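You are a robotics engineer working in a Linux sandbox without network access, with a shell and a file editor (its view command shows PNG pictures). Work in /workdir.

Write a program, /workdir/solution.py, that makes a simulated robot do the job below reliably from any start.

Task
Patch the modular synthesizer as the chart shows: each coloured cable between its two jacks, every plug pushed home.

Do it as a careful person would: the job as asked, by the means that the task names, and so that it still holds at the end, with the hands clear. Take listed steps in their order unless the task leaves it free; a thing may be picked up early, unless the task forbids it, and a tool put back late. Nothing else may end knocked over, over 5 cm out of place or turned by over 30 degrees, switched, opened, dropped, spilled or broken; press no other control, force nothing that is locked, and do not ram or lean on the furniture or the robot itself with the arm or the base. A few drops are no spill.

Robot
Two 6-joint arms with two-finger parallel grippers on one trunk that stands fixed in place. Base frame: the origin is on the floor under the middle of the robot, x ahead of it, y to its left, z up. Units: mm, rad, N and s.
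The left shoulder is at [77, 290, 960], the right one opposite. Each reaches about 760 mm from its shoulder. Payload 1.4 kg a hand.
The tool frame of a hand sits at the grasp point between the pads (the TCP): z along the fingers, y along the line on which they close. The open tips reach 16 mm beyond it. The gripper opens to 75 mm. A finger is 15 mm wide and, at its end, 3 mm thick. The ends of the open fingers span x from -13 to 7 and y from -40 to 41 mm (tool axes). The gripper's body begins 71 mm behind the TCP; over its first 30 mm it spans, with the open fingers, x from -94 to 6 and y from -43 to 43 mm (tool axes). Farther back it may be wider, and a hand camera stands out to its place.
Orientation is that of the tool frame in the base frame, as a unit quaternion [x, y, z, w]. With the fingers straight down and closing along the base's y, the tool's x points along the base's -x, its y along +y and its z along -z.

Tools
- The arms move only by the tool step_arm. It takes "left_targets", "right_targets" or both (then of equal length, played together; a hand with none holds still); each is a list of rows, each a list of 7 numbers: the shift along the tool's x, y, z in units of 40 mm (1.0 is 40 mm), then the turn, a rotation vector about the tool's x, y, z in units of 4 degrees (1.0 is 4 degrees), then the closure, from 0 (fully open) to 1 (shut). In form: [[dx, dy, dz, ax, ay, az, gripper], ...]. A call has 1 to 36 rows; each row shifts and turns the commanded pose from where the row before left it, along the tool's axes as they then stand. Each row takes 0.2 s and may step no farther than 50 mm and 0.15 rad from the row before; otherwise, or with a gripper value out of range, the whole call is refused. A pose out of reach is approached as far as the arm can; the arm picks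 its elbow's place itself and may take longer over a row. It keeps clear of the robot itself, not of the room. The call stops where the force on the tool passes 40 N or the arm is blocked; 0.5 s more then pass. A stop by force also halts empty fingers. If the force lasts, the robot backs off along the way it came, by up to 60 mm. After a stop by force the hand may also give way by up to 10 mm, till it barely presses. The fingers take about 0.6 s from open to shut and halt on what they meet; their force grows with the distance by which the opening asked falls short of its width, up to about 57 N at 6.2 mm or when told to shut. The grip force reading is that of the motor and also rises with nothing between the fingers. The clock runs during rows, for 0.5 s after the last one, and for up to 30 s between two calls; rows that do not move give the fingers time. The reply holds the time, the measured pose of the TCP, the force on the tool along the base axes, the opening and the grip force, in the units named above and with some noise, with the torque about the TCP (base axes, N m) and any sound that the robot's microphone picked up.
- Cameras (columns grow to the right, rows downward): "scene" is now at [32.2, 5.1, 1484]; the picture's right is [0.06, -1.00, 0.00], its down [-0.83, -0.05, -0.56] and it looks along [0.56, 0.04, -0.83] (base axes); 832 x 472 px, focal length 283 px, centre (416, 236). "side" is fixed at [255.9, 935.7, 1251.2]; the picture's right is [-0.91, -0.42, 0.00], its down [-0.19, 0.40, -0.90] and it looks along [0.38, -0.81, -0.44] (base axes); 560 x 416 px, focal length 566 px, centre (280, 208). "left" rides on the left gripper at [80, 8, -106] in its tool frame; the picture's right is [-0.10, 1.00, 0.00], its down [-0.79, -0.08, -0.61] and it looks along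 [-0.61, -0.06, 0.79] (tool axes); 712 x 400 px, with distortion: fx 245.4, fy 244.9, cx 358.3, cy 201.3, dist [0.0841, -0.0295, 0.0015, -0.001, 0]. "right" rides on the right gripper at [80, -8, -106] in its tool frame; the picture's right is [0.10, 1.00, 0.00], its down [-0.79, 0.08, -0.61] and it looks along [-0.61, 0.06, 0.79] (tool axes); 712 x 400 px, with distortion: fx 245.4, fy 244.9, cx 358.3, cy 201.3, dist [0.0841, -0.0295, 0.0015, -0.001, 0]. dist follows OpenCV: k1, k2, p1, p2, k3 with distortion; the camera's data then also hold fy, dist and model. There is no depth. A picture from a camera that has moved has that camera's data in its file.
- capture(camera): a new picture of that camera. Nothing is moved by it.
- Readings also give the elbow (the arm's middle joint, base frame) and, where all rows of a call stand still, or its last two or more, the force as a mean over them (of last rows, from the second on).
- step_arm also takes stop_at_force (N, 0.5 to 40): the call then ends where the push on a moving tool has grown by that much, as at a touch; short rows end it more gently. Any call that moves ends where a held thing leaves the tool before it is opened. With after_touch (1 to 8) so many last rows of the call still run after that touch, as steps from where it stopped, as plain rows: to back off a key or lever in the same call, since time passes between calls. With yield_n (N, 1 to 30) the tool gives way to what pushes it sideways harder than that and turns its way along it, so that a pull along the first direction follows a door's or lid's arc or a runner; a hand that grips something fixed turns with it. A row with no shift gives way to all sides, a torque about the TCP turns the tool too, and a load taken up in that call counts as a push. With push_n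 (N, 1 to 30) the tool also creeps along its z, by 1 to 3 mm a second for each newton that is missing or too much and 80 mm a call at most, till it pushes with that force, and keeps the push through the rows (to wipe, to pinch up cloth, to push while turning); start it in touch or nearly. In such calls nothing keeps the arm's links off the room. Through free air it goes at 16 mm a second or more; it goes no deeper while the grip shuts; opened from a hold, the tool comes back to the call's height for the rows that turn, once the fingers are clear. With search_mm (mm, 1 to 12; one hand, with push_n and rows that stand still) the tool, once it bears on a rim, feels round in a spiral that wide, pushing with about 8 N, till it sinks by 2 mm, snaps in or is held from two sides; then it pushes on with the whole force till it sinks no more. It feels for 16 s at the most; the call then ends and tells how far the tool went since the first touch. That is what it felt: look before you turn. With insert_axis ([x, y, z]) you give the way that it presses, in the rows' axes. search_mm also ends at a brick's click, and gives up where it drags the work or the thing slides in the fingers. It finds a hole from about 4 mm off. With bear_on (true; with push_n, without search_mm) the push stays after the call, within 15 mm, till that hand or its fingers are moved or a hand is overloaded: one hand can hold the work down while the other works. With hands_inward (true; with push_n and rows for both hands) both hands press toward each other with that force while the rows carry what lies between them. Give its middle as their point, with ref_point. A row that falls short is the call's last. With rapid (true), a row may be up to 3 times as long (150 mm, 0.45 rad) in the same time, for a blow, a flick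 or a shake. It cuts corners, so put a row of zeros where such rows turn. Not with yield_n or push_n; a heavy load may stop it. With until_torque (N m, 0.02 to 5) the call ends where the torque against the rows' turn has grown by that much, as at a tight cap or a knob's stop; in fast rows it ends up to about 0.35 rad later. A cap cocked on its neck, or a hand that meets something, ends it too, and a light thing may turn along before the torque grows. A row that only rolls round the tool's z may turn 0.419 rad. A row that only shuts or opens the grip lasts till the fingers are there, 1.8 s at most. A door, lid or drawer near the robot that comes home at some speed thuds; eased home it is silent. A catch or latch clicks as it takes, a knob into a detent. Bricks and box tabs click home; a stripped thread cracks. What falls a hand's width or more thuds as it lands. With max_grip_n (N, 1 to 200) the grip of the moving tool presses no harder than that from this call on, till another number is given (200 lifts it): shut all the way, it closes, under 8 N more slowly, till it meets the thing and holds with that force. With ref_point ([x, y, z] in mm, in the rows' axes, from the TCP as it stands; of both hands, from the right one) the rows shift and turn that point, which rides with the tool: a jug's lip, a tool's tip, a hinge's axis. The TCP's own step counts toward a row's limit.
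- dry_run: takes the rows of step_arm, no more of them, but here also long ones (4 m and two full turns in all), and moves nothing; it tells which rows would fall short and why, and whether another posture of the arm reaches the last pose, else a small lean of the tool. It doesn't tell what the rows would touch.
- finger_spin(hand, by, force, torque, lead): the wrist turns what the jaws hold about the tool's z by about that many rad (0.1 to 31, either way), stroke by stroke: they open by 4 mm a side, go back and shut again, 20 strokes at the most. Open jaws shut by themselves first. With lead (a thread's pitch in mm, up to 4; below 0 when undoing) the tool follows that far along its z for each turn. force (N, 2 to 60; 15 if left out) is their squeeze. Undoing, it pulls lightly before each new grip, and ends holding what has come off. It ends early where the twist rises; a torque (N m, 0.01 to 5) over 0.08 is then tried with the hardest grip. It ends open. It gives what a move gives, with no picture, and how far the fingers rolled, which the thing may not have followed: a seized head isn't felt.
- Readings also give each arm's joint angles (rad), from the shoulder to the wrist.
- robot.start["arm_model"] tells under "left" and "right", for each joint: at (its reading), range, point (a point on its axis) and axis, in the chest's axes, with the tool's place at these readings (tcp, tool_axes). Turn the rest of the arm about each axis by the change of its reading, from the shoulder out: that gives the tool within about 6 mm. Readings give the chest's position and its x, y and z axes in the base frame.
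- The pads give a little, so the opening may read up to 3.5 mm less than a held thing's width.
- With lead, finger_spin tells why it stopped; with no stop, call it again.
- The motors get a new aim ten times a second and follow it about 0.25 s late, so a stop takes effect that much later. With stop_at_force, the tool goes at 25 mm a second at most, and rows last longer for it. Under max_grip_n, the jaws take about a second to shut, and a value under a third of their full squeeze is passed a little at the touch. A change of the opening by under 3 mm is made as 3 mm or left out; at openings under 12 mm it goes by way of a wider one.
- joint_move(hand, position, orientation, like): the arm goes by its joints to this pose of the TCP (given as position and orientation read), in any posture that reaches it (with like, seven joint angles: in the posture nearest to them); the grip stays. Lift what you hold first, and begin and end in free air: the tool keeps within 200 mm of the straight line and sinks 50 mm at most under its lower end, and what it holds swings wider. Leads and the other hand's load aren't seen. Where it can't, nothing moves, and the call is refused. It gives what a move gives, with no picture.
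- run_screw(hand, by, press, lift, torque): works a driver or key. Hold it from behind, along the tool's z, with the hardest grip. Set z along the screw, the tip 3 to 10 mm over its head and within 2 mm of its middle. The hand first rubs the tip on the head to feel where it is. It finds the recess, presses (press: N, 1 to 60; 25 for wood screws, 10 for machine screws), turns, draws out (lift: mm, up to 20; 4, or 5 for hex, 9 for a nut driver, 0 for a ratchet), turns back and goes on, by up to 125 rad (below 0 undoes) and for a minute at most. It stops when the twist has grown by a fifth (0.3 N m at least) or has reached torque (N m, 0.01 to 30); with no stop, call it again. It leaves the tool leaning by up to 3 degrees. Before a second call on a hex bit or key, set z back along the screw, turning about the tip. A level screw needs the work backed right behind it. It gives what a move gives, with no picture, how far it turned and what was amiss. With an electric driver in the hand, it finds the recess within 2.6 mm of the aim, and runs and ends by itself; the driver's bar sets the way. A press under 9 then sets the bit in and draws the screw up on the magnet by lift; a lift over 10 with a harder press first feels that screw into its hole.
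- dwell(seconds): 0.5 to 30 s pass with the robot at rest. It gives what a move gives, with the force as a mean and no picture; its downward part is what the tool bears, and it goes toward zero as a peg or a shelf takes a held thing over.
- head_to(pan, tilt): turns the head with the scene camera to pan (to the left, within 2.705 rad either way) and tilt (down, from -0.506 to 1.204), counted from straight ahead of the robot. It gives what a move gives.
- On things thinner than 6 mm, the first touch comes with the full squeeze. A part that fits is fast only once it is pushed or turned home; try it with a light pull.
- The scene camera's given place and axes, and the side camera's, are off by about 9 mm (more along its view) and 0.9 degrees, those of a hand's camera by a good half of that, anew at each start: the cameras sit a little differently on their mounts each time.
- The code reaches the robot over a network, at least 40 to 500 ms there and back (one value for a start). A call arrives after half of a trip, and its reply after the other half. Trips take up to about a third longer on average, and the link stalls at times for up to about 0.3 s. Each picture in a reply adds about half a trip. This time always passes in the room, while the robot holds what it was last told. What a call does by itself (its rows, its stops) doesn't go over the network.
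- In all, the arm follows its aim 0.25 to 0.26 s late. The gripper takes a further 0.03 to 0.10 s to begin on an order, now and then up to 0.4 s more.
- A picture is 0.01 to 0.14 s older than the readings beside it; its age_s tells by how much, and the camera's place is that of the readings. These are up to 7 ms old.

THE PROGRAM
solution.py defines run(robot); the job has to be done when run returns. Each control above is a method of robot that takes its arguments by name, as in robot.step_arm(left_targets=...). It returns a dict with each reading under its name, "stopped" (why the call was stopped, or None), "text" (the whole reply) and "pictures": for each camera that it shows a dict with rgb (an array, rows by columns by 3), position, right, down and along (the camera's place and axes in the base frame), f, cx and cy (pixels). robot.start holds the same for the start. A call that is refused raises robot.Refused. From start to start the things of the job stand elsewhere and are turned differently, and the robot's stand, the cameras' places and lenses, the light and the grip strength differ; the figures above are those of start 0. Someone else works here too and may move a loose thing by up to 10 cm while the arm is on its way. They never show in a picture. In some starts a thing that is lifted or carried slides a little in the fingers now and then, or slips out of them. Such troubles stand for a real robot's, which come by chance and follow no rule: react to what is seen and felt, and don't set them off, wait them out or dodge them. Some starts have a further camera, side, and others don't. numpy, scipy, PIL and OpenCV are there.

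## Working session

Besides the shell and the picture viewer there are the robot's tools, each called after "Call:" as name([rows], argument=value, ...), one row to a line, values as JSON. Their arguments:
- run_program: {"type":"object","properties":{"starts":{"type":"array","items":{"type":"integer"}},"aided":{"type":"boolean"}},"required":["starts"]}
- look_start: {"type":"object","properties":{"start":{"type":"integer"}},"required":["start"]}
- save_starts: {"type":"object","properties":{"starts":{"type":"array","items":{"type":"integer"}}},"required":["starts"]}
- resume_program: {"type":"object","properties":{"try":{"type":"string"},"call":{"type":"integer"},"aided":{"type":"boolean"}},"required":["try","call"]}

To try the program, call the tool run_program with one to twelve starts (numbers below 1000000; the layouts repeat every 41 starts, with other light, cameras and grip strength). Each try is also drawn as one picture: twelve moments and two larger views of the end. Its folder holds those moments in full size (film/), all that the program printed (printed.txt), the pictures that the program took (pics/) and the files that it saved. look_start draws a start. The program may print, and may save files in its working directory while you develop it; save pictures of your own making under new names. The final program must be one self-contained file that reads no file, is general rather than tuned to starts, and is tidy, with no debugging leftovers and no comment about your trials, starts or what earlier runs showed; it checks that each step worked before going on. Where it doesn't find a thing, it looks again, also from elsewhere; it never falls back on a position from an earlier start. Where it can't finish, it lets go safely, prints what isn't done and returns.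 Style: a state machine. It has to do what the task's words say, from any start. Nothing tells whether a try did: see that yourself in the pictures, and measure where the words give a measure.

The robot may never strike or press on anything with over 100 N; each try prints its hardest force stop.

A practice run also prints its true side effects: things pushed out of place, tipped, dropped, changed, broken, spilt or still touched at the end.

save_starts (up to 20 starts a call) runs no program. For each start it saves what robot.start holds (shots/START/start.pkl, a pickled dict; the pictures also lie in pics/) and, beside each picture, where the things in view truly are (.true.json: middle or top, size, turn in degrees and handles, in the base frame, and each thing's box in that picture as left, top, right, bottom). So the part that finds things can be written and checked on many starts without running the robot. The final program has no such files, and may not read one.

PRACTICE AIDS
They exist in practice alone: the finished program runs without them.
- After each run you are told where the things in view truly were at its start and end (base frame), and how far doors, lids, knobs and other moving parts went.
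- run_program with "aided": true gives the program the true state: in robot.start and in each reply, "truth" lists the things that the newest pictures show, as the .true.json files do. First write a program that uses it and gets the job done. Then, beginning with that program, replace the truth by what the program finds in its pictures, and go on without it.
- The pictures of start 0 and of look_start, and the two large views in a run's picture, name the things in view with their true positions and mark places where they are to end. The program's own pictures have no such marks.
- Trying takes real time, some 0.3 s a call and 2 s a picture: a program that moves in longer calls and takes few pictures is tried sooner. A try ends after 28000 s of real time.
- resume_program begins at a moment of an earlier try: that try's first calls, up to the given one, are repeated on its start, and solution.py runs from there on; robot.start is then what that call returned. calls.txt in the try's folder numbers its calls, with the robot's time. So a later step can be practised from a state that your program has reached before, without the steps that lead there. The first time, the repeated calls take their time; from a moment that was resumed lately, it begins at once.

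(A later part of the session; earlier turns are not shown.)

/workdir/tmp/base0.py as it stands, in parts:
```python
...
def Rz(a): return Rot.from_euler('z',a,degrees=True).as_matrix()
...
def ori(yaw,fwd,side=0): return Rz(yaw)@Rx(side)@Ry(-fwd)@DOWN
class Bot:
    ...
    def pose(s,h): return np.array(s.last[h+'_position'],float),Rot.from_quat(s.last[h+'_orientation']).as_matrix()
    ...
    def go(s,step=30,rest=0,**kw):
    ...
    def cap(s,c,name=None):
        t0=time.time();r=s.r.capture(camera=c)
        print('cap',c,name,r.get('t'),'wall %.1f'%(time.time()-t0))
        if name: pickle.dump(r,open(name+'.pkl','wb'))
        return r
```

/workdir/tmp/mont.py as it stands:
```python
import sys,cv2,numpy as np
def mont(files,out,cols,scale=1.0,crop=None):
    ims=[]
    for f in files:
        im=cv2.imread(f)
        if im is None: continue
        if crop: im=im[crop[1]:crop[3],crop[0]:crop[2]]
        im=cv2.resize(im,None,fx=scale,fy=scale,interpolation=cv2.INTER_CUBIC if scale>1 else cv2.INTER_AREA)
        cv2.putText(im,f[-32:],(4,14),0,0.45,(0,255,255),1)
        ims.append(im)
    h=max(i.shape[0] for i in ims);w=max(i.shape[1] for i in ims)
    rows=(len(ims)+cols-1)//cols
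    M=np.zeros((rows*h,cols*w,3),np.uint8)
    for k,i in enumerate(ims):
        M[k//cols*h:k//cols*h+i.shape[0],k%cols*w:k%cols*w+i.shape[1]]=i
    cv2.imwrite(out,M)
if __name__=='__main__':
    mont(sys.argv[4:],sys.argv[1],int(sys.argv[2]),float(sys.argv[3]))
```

View /workdir/tmp/a.png

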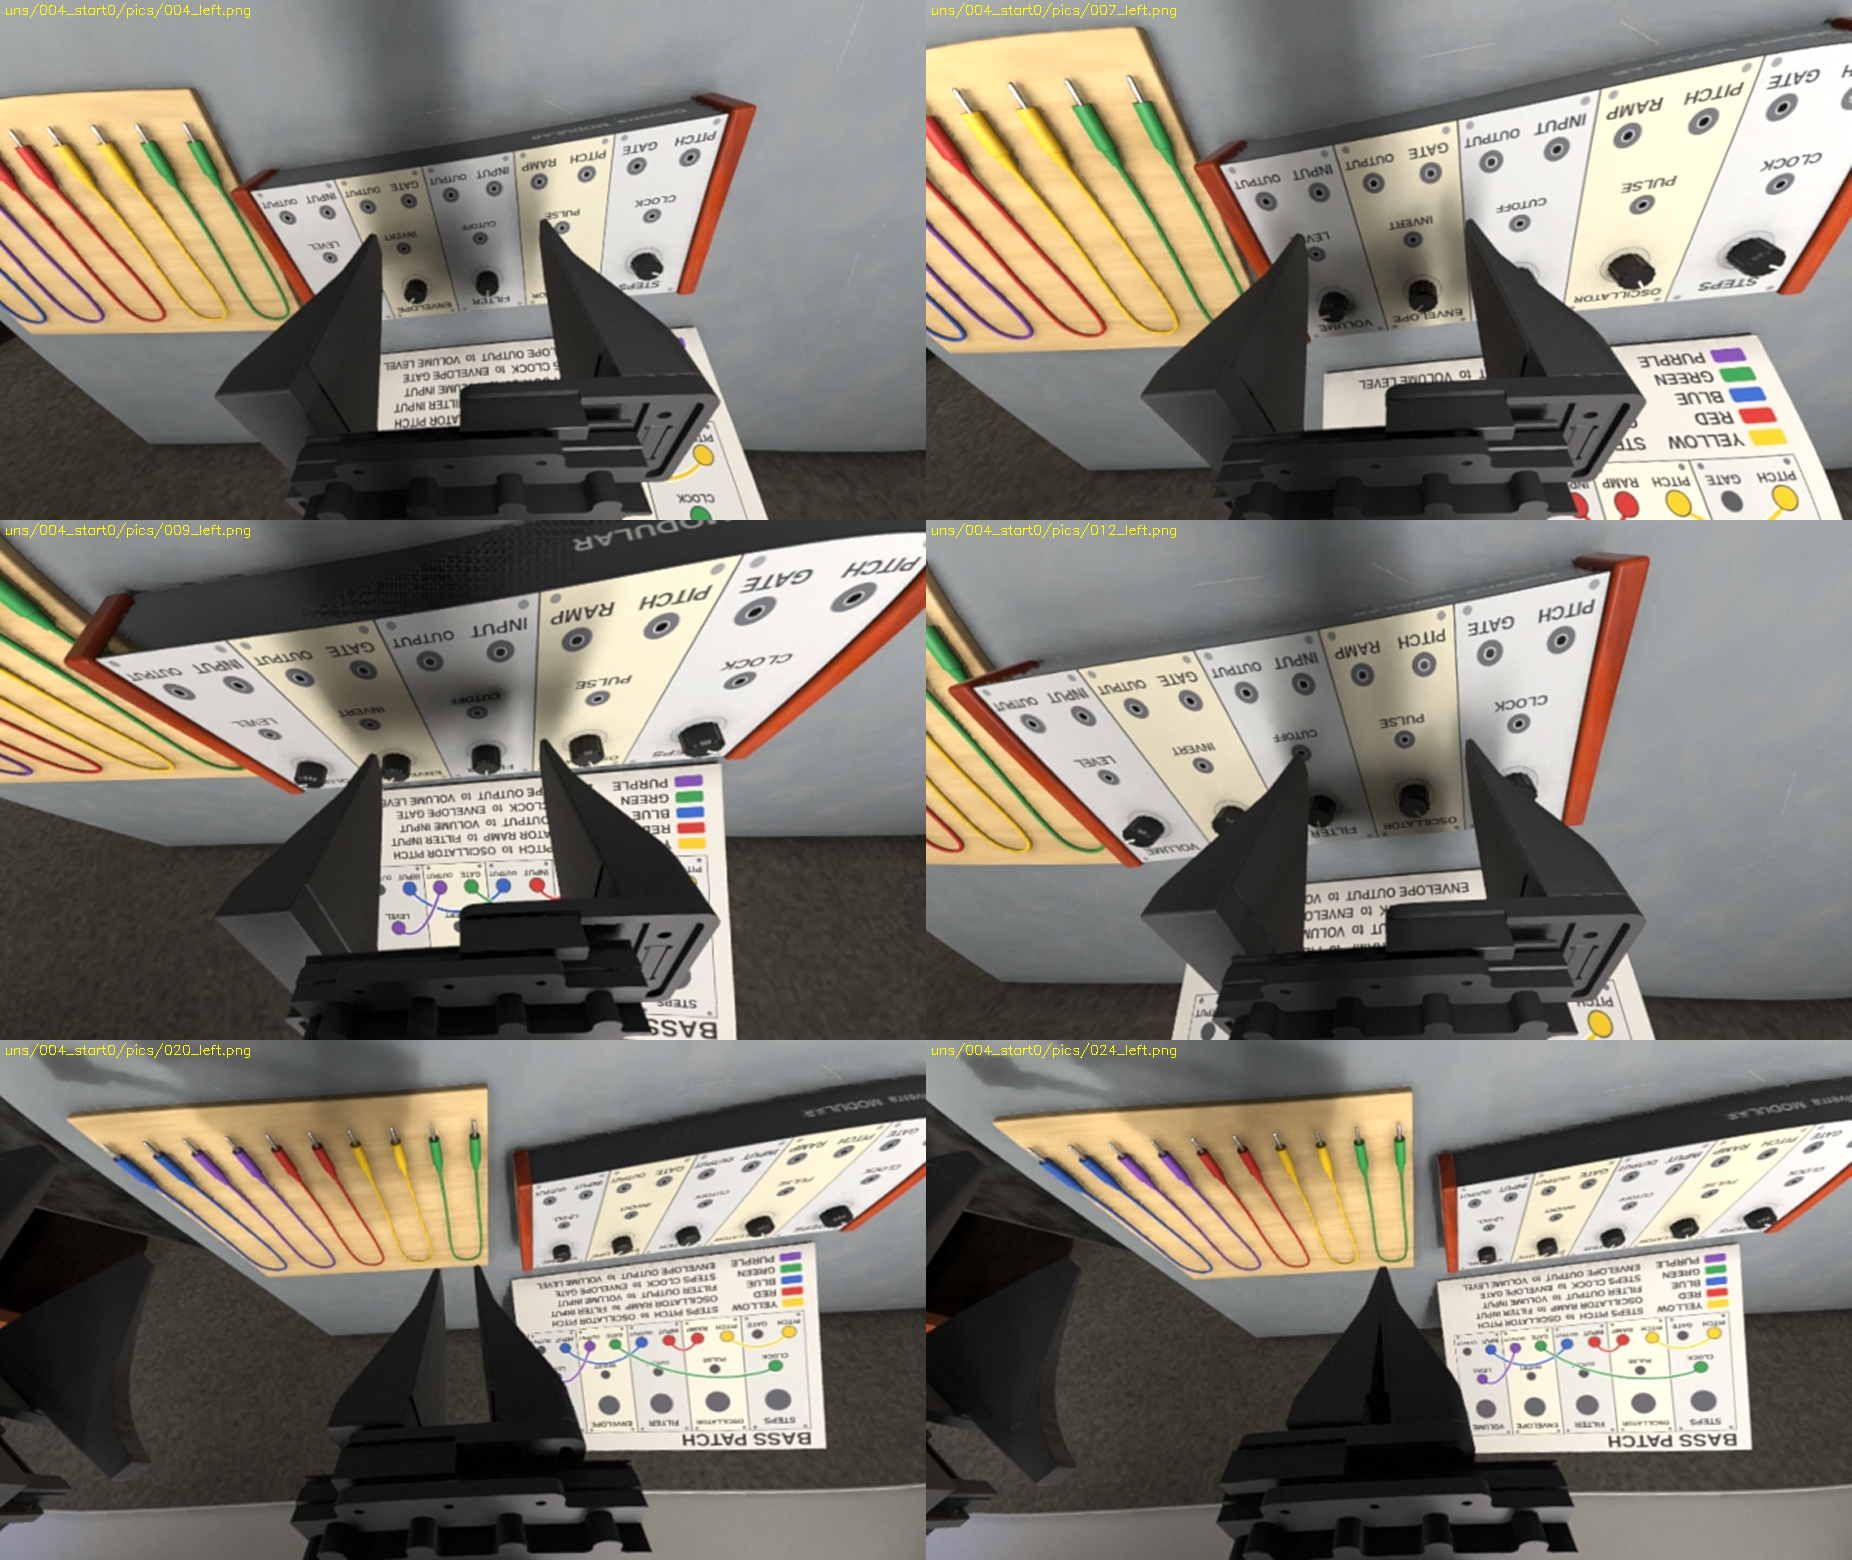

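View /workdir/tmp/b.png

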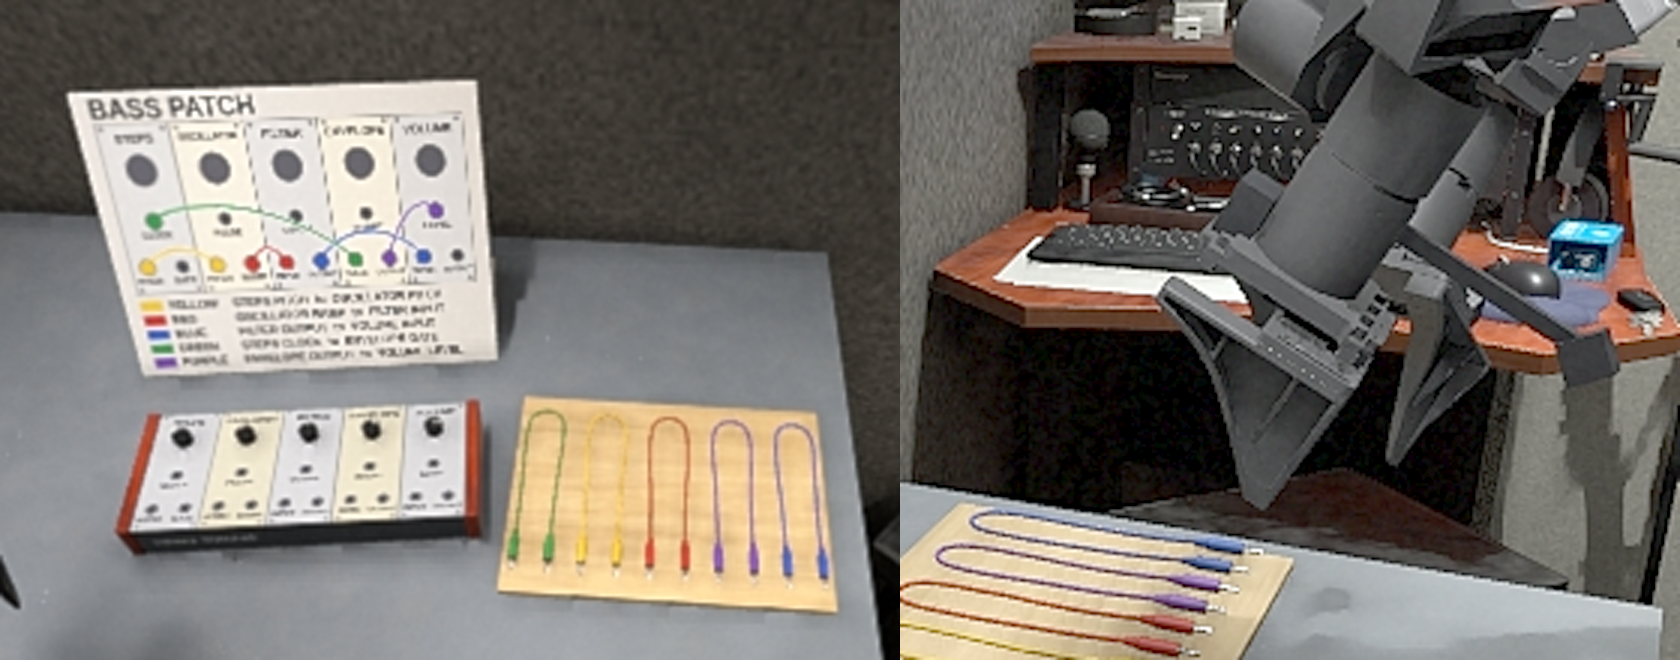

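```bash
cd /workdir; python3 - <<'E'
import pickle
for n in ['l0','l1','l2','l3','l5','s0']:
    r=pickle.load(open(f'runs/004_start0/{n}.pkl','rb'))
    print(n,r['text'],r['taken'])
    for t in r['truth']:
        if 'plug' not in t['name'] and 'synth cable' not in t['name']: print('   ',t)
    print({k:v for k,v in list(r['pictures'].values())[0].items() if k!='rgb'})
E
python3 - <<'E'
import cv2,numpy as np
R='/workdir/runs/004_start0/pics/'
a=cv2.resize(cv2.imread(R+'007_left.png')[20:200,0:400],None,fx=4.5,fy=4.5,interpolation=cv2.INTER_CUBIC)
b=cv2.resize(cv2.imread(R+'009_left.png')[20:200,300:700],None,fx=4.5,fy=4.5,interpolation=cv2.INTER_CUBIC)
cv2.imwrite('/workdir/tmp/b.png',np.vstack([a,b]))
E
```

```text
l0 taken 
    {'name': 'modular cutoff knob', 'centre': [587.0, 345.0, 796.0], 'handles': [[587.0, 345.0, 797.0]], 'moves': 'turns', 'axis': [0.0, 0.0, -1.0], 'pivot': [587.0, 345.0, 789.0], 'now': 144.0, 'shut_open': [0.0, 270.0]}
{'position': array([ 400.2,  337. , 1007.2]), 'right': array([ 0.0885,  0.9961, -0.0021]), 'down': array([ 0.7849, -0.0684,  0.6159]), 'along': array([ 0.6134, -0.0562, -0.7878]), 'f': 245.4, 'cx': 358.3, 'cy': 201.3, 'fy': 244.9, 'dist': array([ 0.0841, -0.0295,  0.0015, -0.001 ,  0.    ]), 'model': 'radial', 'age_s': 0.107}
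l1 taken 
    {'name': 'modular decay knob', 'centre': [596.0, 280.0, 796.0], 'handles': [[596.0, 280.0, 797.0]], 'moves': 'turns', 'axis': [0.0, 0.0, -1.0], 'pivot': [596.0, 280.0, 789.0], 'now': 181.0, 'shut_open': [0.0, 270.0]}
{'position': array([439.8, 269. , 957.3]), 'right': array([ 0.1073,  0.9942, -0.0047]), 'down': array([ 0.7829, -0.0816,  0.6169]), 'along': array([ 0.613 , -0.0698, -0.7871]), 'f': 245.4, 'cx': 358.3, 'cy': 201.3, 'fy': 244.9, 'dist': array([ 0.0841, -0.0295,  0.0015, -0.001 ,  0.    ]), 'model': 'radial', 'age_s': 0.128}
l2 taken 
    {'name': 'modular synthesizer', 'centre': [551.0, 340.0, 765.0], 'size': [358.0, 156.0, 51.0], 'yaw': -83.0, 'tilt': 0, 'foot_top_z': [740.0, 791.0]}
{'position': array([395.2, 337. , 901.1]), 'right': array([0.0727, 0.9962, 0.0485]), 'down': array([ 0.3899, -0.0732,  0.918 ]), 'along': array([ 0.918 , -0.0479, -0.3937]), 'f': 245.4, 'cx': 358.3, 'cy': 201.3, 'fy': 244.9, 'dist': array([ 0.0841, -0.0295,  0.0015, -0.001 ,  0.    ]), 'model': 'radial', 'age_s': 0.112}
l3 taken 
    {'name': 'modular tune knob', 'centre': [578.0, 410.0, 796.0], 'handles': [[578.0, 410.0, 797.0]], 'moves': 'turns', 'axis': [0.0, 0.0, -1.0], 'pivot': [578.0, 410.0, 789.0], 'now': 107.0, 'shut_open': [0.0, 270.0]}
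{'position': array([440.5, 406.5, 955.3]), 'right': array([ 0.0904,  0.9959, -0.0038]), 'down': array([ 0.7803, -0.0684,  0.6216]), 'along': array([ 0.6188, -0.0592, -0.7833]), 'f': 245.4, 'cx': 358.3, 'cy': 201.3, 'fy': 244.9, 'dist': array([ 0.0841, -0.0295,  0.0015, -0.001 ,  0.    ]), 'model': 'radial', 'age_s': 0.13}
l5 taken 
    {'name': 'cable board', 'centre': [566.0, -41.0, 744.0], 'size': [340.0, 260.0, 9.0], 'yaw': -90.0, 'tilt': 0, 'foot_top_z': [740.0, 749.0]}
{'position': array([ 277.5,  109.2, 1003.5]), 'right': array([0.0966, 0.9943, 0.046 ]), 'down': array([ 0.3814, -0.0797,  0.9209]), 'along': array([ 0.9193, -0.0715, -0.3869]), 'f': 245.4, 'cx': 358.3, 'cy': 201.3, 'fy': 244.9, 'dist': array([ 0.0841, -0.0295,  0.0015, -0.001 ,  0.    ]), 'model': 'radial', 'age_s': 0.108}
s0 taken 
    {'name': 'modular tempo knob', 'centre': [570.0, 476.0, 796.0], 'handles': [[570.0, 476.0, 797.0]], 'moves': 'turns', 'axis': [0.0, 0.0, -1.0], 'pivot': [570.0, 476.0, 789.0], 'now': 70.0, 'shut_open': [0.0, 270.0]}
{'position': array([  32.2,    5.1, 1484. ]), 'right': array([ 0.0645, -0.9979,  0.    ]), 'down': array([-0.8261, -0.0534, -0.561 ]), 'along': array([ 0.5599,  0.0362, -0.8278]), 'f': 282.9, 'cx': 416.0, 'cy': 236.0, 'age_s': 0.104}
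```

View /workdir/tmp/b.png

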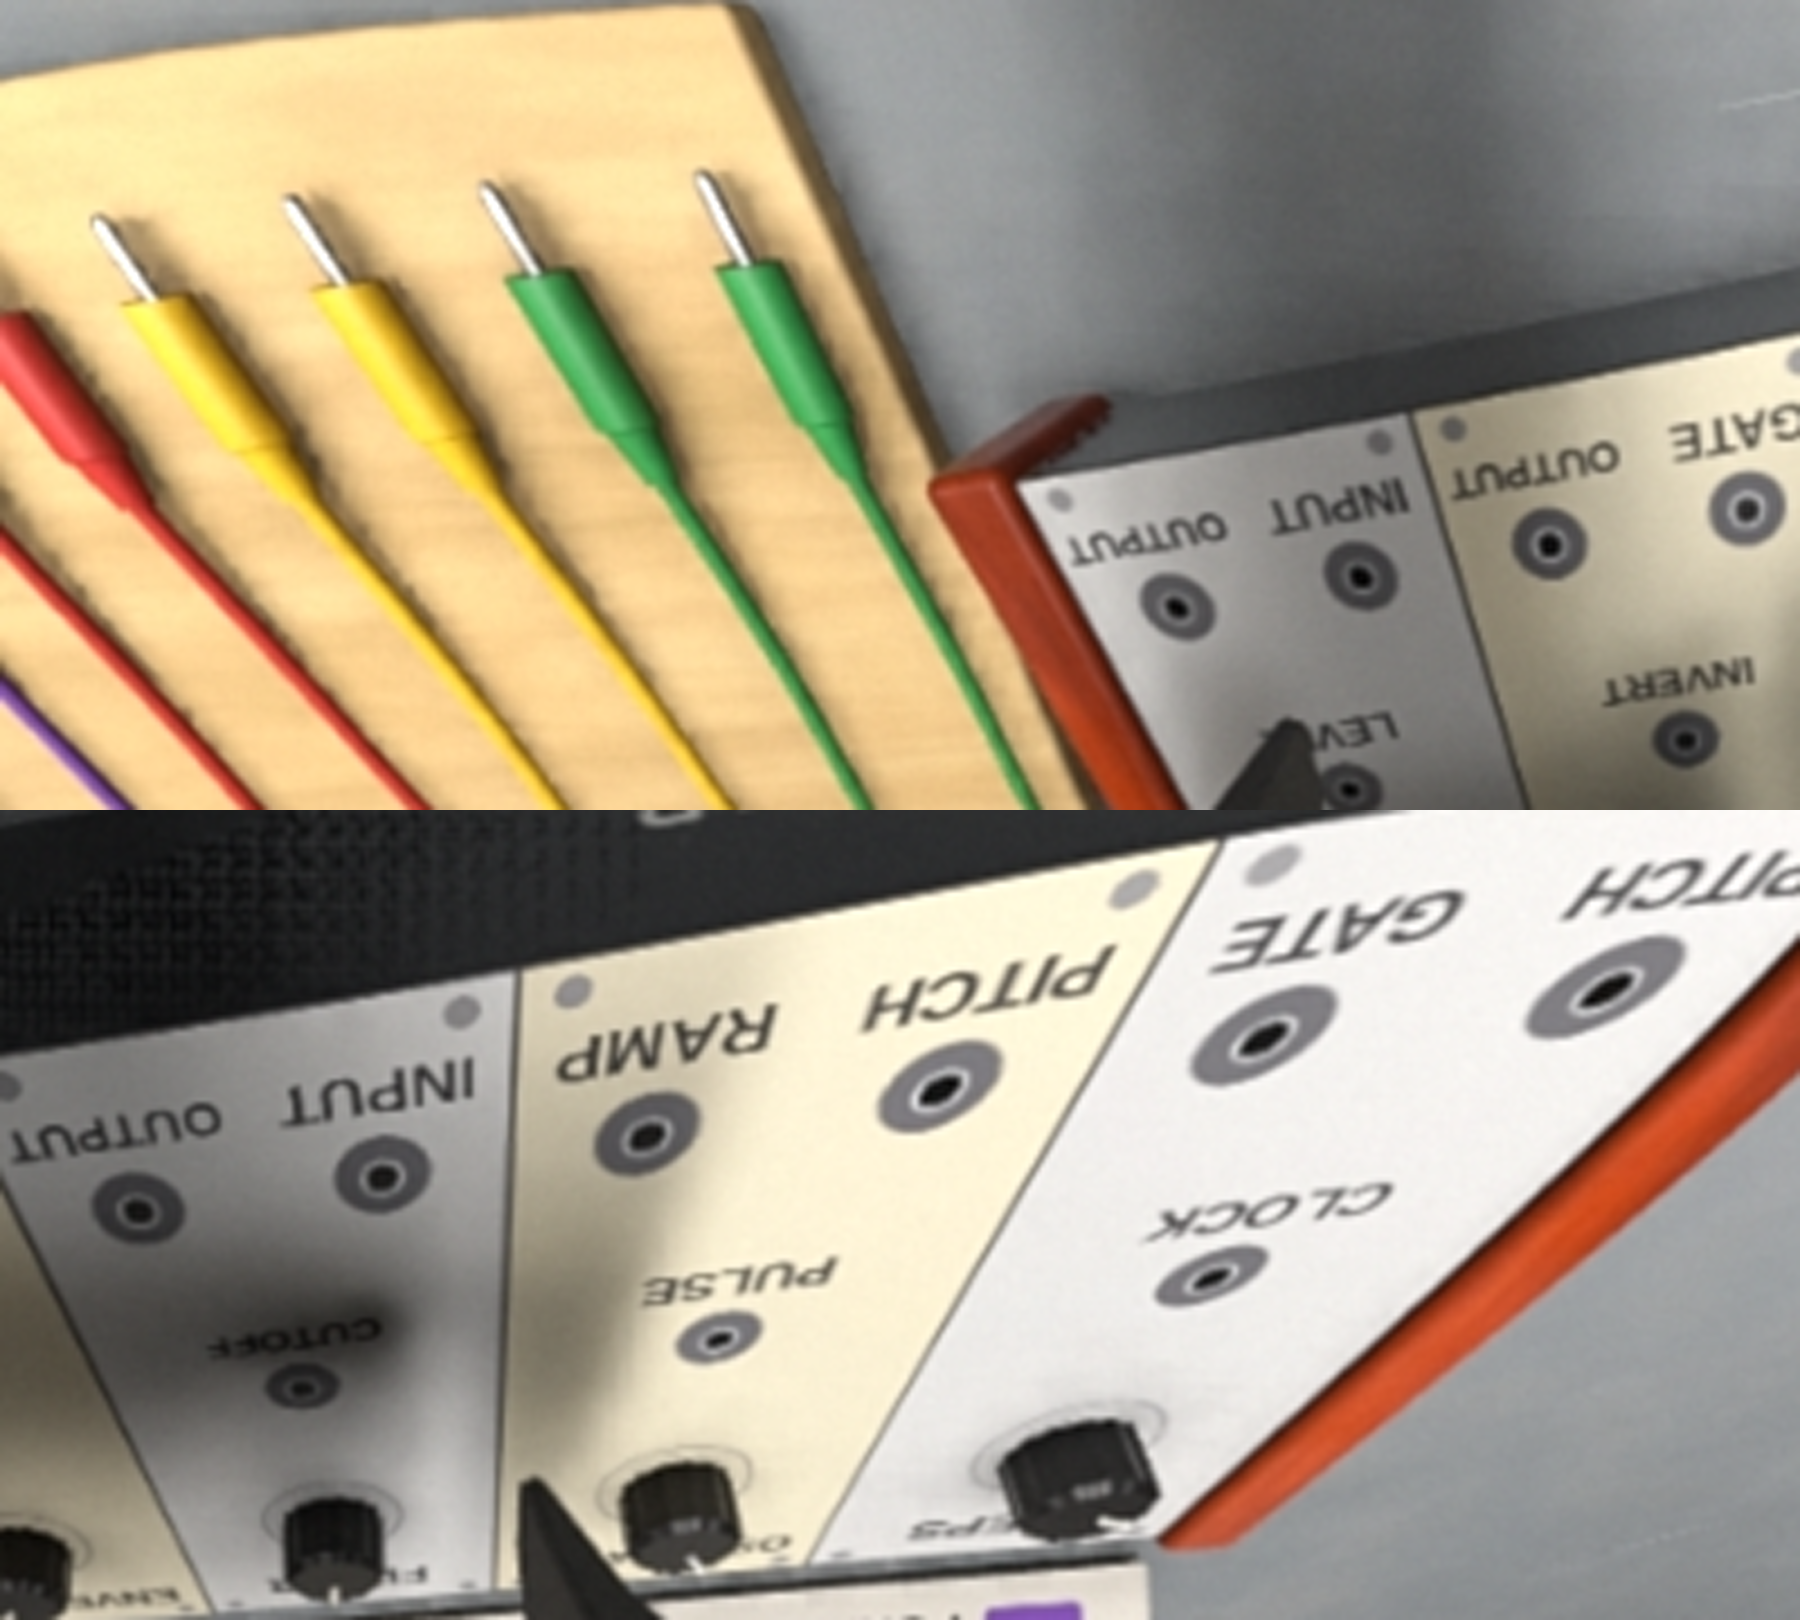

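```bash
cd /workdir; cat > tmp/cal1.py <<'E'
import cv2,numpy as np,pickle
from scipy.optimize import least_squares
from scipy.spatial.transform import Rotation as Rot
np.set_printoptions(precision=2,suppress=True,linewidth=200)
# rough clicks (in 1.3x montage coords), order: front row from VOLUME OUTPUT to STEPS PITCH, then mid row LEVEL..CLOCK
C={'l0':((0,0),[(288,217),(328,212),(368,206),(409,201),(451,194),(494,188),(539,181),(587,173),(637,165),(690,157),(330,257),(404,247),(480,238),(562,227),(652,215)]),
'l1':((926,0),[(1266,201),(1319,192),(1374,183),(1431,173),(1492,161),(1557,148),(1628,135),(1704,121),(1782,107),None,(1316,254),(1413,239),(1520,222),(1642,204),(1780,184)]),
'l2':((0,520),[(179,691),(239,684),(300,678),(363,670),(430,661),(500,652),(577,639),(661,626),(755,611),(853,597),(270,734),(370,723),(477,712),(597,698),(739,681)]),
'l3':((926,520),[(1031,723),(1083,716),(1136,708),(1190,700),(1246,692),(1303,684),(1362,674),(1424,664),(1490,652),(1561,639),(1108,777),(1203,765),None,(1405,739),(1518,723)])}
D={}
for n,(o,pts) in C.items():
    p=pickle.load(open(f'runs/004_start0/{n}.pkl','rb'))['pictures']['left']
    g=cv2.GaussianBlur(cv2.resize(p['rgb'].astype(np.float32).mean(2),None,fx=8,fy=8,interpolation=cv2.INTER_CUBIC),(0,0),8)
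    out=[]
    for k,q in enumerate(pts):
        if q is None: continue
        u=int((q[0]-o[0])/1.3*8);v=int((q[1]-o[1])/1.3*8)
        w=g[v-14:v+15,u-14:u+15];j,i=np.unravel_index(w.argmin(),w.shape)
        out.append((k,(u-14+i+.5)/8-.5,(v-14+j+.5)/8-.5))
    D[n]=(p,np.array(out))
def model(a,b):
    return np.array([[0,-132+66*(k//2)+(a if k%2 else -a),0] for k in range(10)]+[[b,-132+66*k,0] for k in range(5)],float)
def proj(p,X,R,t):
    K=np.array([[p['f'],0,p['cx']],[0,p['fy'],p['cy']],[0,0,1]])
    return cv2.projectPoints((X-t)@R,np.zeros(3),np.zeros(3),K,p['dist'])[0][:,0]
yaw=np.radians(7.4)
Rw=Rot.from_euler('z',yaw).as_matrix()
def res(x):
    M=model(x[0],x[1])@Rw.T+[551-45*np.cos(yaw),340-45*np.sin(yaw),788];r=[]
    for i,(n,(p,o)) in enumerate(D.items()):
        R0=np.array([p['right'],p['down'],p['along']]).T
        R=Rot.from_rotvec(x[2+6*i:5+6*i]).as_matrix()@R0;t=p['position']+x[5+6*i:8+6*i]
        r.append((proj(p,M[o[:,0].astype(int)],R,t)-o[:,1:]).ravel())
    return np.concatenate(r)
s=least_squares(res,np.r_[16,45,np.zeros(24)],loss='soft_l1',f_scale=.3)
print(s.x[:2],np.std(s.fun),np.abs(s.fun).max())
for i,(n,(p,o)) in enumerate(D.items()):
    print(n,np.degrees(s.x[2+6*i:5+6*i]),s.x[5+6*i:8+6*i])
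    R0=np.array([p['right'],p['down'],p['along']]).T
    R=Rot.from_rotvec(s.x[2+6*i:5+6*i]).as_matrix()@R0;t=p['position']+s.x[5+6*i:8+6*i]
    S=4;xs,ys=np.meshgrid(np.arange(130*S,-40*S,-1)/S,np.arange(185*S,-185*S,-1)/S,indexing='ij')
    X=np.stack([xs,ys,0*xs],-1).reshape(-1,3)@Rw.T+[551-45*np.cos(yaw),340-45*np.sin(yaw),788]
    uv=proj(p,X,R,t).reshape(*xs.shape,2).astype(np.float32)
    cv2.imwrite(f'tmp/rect_{n}.png',cv2.remap(p['rgb'][...,::-1],uv[...,0],uv[...,1],cv2.INTER_CUBIC))
cv2.imwrite('tmp/a.png',np.vstack([cv2.imread(f'tmp/rect_{n}.png') for n in('l1','l3')]))
E
python3 tmp/cal1.py
```

```text
[16.49 41.89] 0.09721185634017891 0.5503316599809978
l0 [-1.5   1.77  2.67] [6.27 3.7  6.25]
l1 [-1.09  1.89  2.48] [5.63 3.46 6.22]
l2 [-2.4   2.14  1.69] [1.18 2.42 2.69]
l3 [-1.9   1.7   2.63] [3.32 1.87 3.57]
```

View /workdir/tmp/a.png

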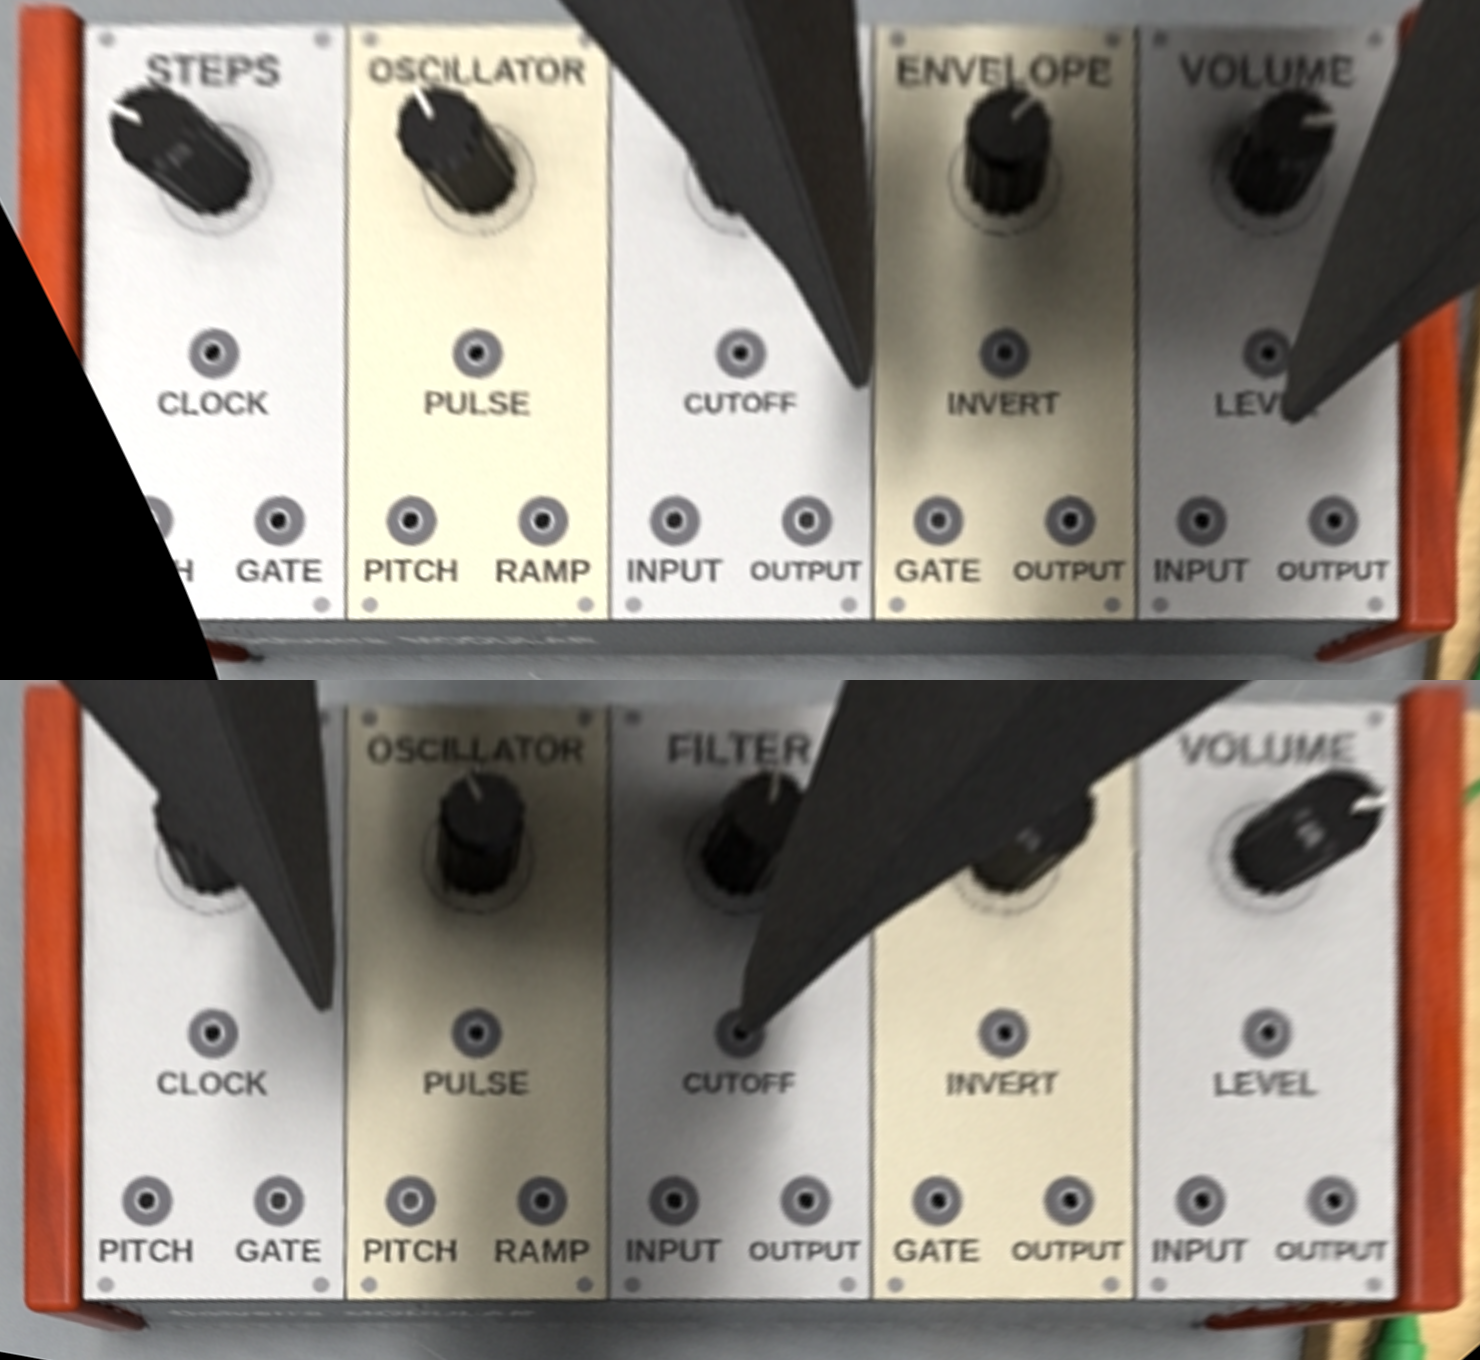

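```bash
cd /workdir; cat >> tmp/base0.py <<'E'
    def reset(s,h):
        s.cmd[h]=s.pose(h)
    def truth(s,cam='side',name=None):
        r=s.cap(cam,name)
        return r['truth']
def plugs(tr,col): return [t for t in tr if t['name']==col+' mini plug']
def show(tr,col):
    for t in tr:
        if t['name'].startswith(col): print('    ',{k:v for k,v in t.items() if k not in('box','size')})
E
cat tmp/base0.py > solution.py; cat >> solution.py <<'E'
def run(robot):
    b=Bot(robot)
    tr=robot.start['truth']
    P=sorted(plugs(tr,'green'),key=lambda t:-t['centre'][1])[0];print(P)
    yaw=P['yaw']+90;c=np.array(P['centre']);ax=Rz(yaw)@[-1,0,0]
    R=ori(yaw,-25);g=c-ax*2
    tcp=g-R@[0,0,8]
    b.go(left=(tcp+[0,0,80],R,0.6),right=([265,-350,976],ori(0,0)));b.cap('left','l0');b.cap('side')
    b.go(left=(tcp+[0,0,25],R));b.cap('left','l1')
    r=b.go(left=(tcp+[0,0,-12],R),step=3,stop_at_force=6);print(r['text']);b.cap('left','l2');b.cap('side')
    b.reset('left');p,R=b.pose('left')
    b.go(left=(p,R,1),rest=4);b.cap('left','l3');show(b.truth(),'green')
    b.go(left=(p+[0,0,60],R));b.cap('left','l4');show(b.truth(),'green')
    b.go(left=(p+[30,0,120],ori(yaw,20)));b.cap('left','l5');show(b.truth(),'green')
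    b.go(left=(p+[60,30,120],ori(yaw,65)));b.cap('left','l6');show(b.truth(),'green')
    b.go(left=(p+[60,200,120],ori(yaw,65)));b.cap('left','l7');show(b.truth(),'green')
    b.go(left=(p+[60,200,300],ori(yaw,65)));b.cap('left','l8');show(b.truth(),'green')
    b.go(left=(p+[60,200,450],ori(yaw,65)));b.cap('left','l9');show(b.truth(),'green')
E
```

```text
(no output)
```

Call:
run_program(starts=[20], aided=true)

```text
start 20: the program ran to its end; ended at 19 s after 29 calls; force stops 0; side effects: modular green a is still touched; picture: runs/005_start20/film.png
truly, at the start (base frame, mm): yellow synth cable middle [478.0, 45.0, 751.0]; yellow mini plug middle [366.0, 52.0, 754.0], turned -84.0 degrees; yellow mini plug middle [370.0, 16.0, 754.0], turned -84.0 degrees; red synth cable middle [485.0, -25.0, 751.0]; red mini plug middle [373.0, -18.0, 754.0], turned -84.0 degrees; red mini plug middle [377.0, -54.0, 754.0], turned -84.0 degrees; blue synth cable middle [499.0, -164.0, 751.0]; blue mini plug middle [387.0, -157.0, 754.0], turned -84.0 degrees; blue mini plug middle [391.0, -193.0, 754.0], turned -84.0 degrees; green synth cable middle [472.0, 114.0, 751.0]; green mini plug middle [359.0, 121.0, 754.0], turned -84.0 degrees; green mini plug middle [363.0, 86.0, 754.0], turned -84.0 degrees; purple synth cable middle [492.0, -94.0, 751.0]; purple mini plug middle [380.0, -88.0, 754.0], turned -84.0 degrees; purple mini plug middle [384.0, -123.0, 754.0], turned -84.0 degrees; modular gain knob middle [521.0, 233.0, 796.0], turned to 218.0 degrees (shut 0.0, open 270.0)
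truly, at the end (base frame, mm): yellow synth cable middle [478.0, 45.0, 751.0]; yellow mini plug middle [366.0, 52.0, 754.0], turned -84.0 degrees; yellow mini plug middle [370.0, 16.0, 754.0], turned -84.0 degrees; red synth cable middle [485.0, -25.0, 751.0]; red mini plug middle [373.0, -18.0, 754.0], turned -84.0 degrees; red mini plug middle [377.0, -54.0, 754.0], turned -84.0 degrees; blue synth cable middle [499.0, -164.0, 751.0]; blue mini plug middle [387.0, -157.0, 754.0], turned -84.0 degrees; blue mini plug middle [391.0, -193.0, 754.0], turned -84.0 degrees; green synth cable middle [473.0, 303.0, 1126.0]; green mini plug middle [429.0, 326.0, 1227.0], turned -86.0 degrees; green mini plug middle [477.0, 280.0, 931.0], turned 25.0 degrees; purple synth cable middle [492.0, -94.0, 751.0]; purple mini plug middle [380.0, -88.0, 754.0], turned -84.0 degrees; purple mini plug middle [384.0, -123.0, 754.0], turned -84.0 degrees; cable board middle [459.0, -27.0, 744.0], turned -84.0 degrees
truly, parts that move: modular gain knob turns from 0 (shut) to 270 (open) degrees: 218 at the start, 218 to 218 on the way, 218 at the end; modular decay knob turns from 0 (shut) to 270 (open) degrees: 181 at the start, 181 to 181 on the way, 181 at the end
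': 90, 'foot_top_z': [747.0, 761.0]}
left t 13.4 n 7 p [416.7 153.2 883.9] err [-6.7  0.4 -9.1] [0.2  2.79 0.07] F [1.1, 0.5, 1.2] gap 8.8 58.3 None [] wall 1.7
cap left l6 None wall 0.7
cap side None None wall 0.3
     {'name': 'green synth cable', 'centre': [474.0, 112.0, 853.0], 'corners': [[383.0, 82.0, 763.0], [537.0, 107.0, 843.0], [536.0, 113.0, 859.0], [428.0, 153.0, 916.0]], 'top_z': 940.0}
     {'name': 'green mini plug', 'centre': [427.0, 154.0, 893.0], 'yaw': -87.0, 'tilt': 3, 'foot_top_z': [868.0, 919.0]}
     {'name': 'green mini plug', 'centre': [361.0, 80.0, 757.0], 'yaw': -53.0, 'tilt': 75, 'foot_top_z': [744.0, 769.0]}
left t 15.4 n 6 p [419.8 325.5 888.2] err [-3.6  2.7 -4.8] [-0.29  0.95  2.27] F [1.9, -0.3, -1.6] gap 8.8 57.7 None [] wall 1.5
cap left l7 None wall 0.5
cap side None None wall 0.4
     {'name': 'green synth cable', 'centre': [454.0, 240.0, 844.0], 'corners': [[386.0, 130.0, 763.0], [502.0, 256.0, 845.0], [427.0, 326.0, 914.0], [386.0, 130.0, 763.0]], 'top_z': 936.0}
     {'name': 'green mini plug', 'centre': [426.0, 327.0, 891.0], 'yaw': -86.0, 'tilt': 3, 'foot_top_z': [866.0, 917.0]}
     {'name': 'green mini plug', 'centre': [373.0, 112.0, 757.0], 'yaw': -12.0, 'tilt': 75, 'foot_top_z': [744.0, 770.0]}
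left t 17.4 n 6 p [ 426.6  323.3 1076.7] err [3.2 0.5 3.7] [-0.27 -1.88  0.97] F [1.1, 0.2, -1.3] gap 8.8 58.3 None [] wall 1.4
cap left l8 None wall 0.6
cap side None None wall 0.3
     {'name': 'green synth cable', 'centre': [492.0, 309.0, 993.0], 'corners': [[431.0, 325.0, 1098.0], [488.0, 278.0, 833.0], [530.0, 324.0, 997.0], [431.0, 325.0, 1098.0]], 'top_z': 1118.0}
     {'name': 'green mini plug', 'centre': [430.0, 326.0, 1075.0], 'yaw': -86.0, 'tilt': 2, 'foot_top_z': [1050.0, 1100.0]}
     {'name': 'green mini plug', 'centre': [485.0, 271.0, 812.0], 'yaw': 30.0, 'tilt': 20, 'foot_top_z': [786.0, 837.0]}
left t 19.2 n 5 p [ 425.   322.9 1228.1] err [1.6 0.1 5.1] [-0.24 -2.3   0.97] F [-2.2, 0.1, -0.9] gap 8.8 57.7 None [] wall 1.3
cap left l9 None wall 0.5
cap side None None wall 0.3
     {'name': 'green synth cable', 'centre': [471.0, 302.0, 1126.0], 'corners': [[477.0, 281.0, 954.0], [494.0, 308.0, 1127.0], [430.0, 325.0, 1251.0], [430.0, 325.0, 1251.0]], 'top_z': 1270.0}
     {'name': 'green mini plug', 'centre': [429.0, 326.0, 1228.0], 'yaw': -86.0, 'tilt': 2, 'foot_top_z': [1203.0, 1253.0]}
     {'name': 'green mini plug', 'centre': [478.0, 279.0, 932.0], 'yaw': 25.0, 'tilt': 5, 'foot_top_z': [906.0, 957.0]}
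```

```bash
cd /workdir; R=runs/005_start20; grep -v "^ *{" $R/printed.txt | head -40 | cut -c1-220; python3 tmp/mont.py tmp/a.png 3 1.1 $R/pics/*_side.png;python3 tmp/mont.py tmp/b.png 3 0.9 $R/pics/*_left.png
```

```text
left t 2.2 n 8 p [366.9 123.7 840.2] err [ 2.55  2.14 -1.05] [ 0.07 -1.43 -0.72] F [-3.5, 1.6, -0.5] gap 30.4 0.2 None [] wall 0.5
right t 2.2 n 8 p [ 265.7 -348.1  975.1] err [ 0.7  1.9 -0.9] [-0.11  0.34 -1.26] F [2.0, -0.2, 0.6] gap 75.2 0.0 None [] wall 0.5
cap left l0 None wall 0.5
cap side None None wall 0.3
left t 3.5 n 2 p [361.4 124.7 789.9] err [-2.95  3.14  3.65] [ 0.46  0.59 -0.59] F [-0.3, 0.4, 0.0] gap 30.4 0.0 None [] wall 0.2
cap left l1 None wall 0.3
left t 5.9 n 13 p [363.4 122.8 773. ] err [-0.95  1.24 23.75] [ 0.04  0.21 -0.49] F [-3.0, 1.4, 0.6] gap 30.4 0.0 stopped in row 9 (left hand): the force on the tool changed by as much as was asked; the commanded pose no
t: 5.9
left_position: [363.4, 122.8, 773.0]
left_orientation: [-0.047, 0.975, -0.01, -0.218]
left_force: [-3.0, 1.4, 0.6]
left_moment: [-0.06, 0.04, 0.01]
left_finger_gap: 30.4
left_grasp_force: 0.0
left_joint angles: [0.382, 1.061, 0.0, 1.227, 1.25, 1.374, 0.44]
left_elbow: [291.8, 206.0, 1088.9]
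right_position: [265.5, -349.6, 975.1]
right_orientation: [0.004, 1.0, -0.002, -0.004]
right_force: [0.5, -0.8, -0.2]
right_moment: [0.0, 0.01, 0.02]
right_finger_gap: 75.2
right_grasp_force: 0.0
right_joint angles: [-0.195, -0.061, 0.0, 1.906, 1.302, 1.574, -0.187]
right_elbow: [64.0, -300.9, 1222.9]
left joints allow a turn about the tool's z of: [2.618, -1.571]
chest position: [0.1, -0.0, 960.1]
chest axes: [[1.0, 0.0, 0.0], [0.0, 1.0, 0.0], [0.0, 0.0, 1.0]]
head pan, tilt: [0.237, 1.133]
stopped in row 9 (left hand): the force on the tool changed by as much as was asked; the commanded pose now lies on the row's line, as far along as the tool got
cap left l2 None wall 0.4
cap side None None wall 0.2
left t 7.9 n 1 p [363.5 122.9 773. ] err [0.1 0.1 0. ] [-0.09 -0.    0.14] F [-0.7, 0.6, 1.1] gap 8.8 57.9 None [] wall 0.6
cap left l3 None wall 0.4
cap side None None wall 0.3
left t 9.1 n 2 p [367.2 121.  826.7] err [ 3.8 -1.8 -6.3] [-0.41 -0.83  0.1 ] F [0.8, 0.3, -1.7] gap 8.8 58.1 None [] wall 0.7
cap left l4 None wall 0.4
cap side None None wall 0.3
left t 11.3 n 7 p [386.3 122.8 891.4] err [-7.1  0.  -1.6] [-0.15  1.78 -0.42] F [1.9, -1.3, 0.9] gap 8.8 58.3 None [] wall 1.7
cap left l5 None wall 0.6
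cap side None None wall 0.3
```

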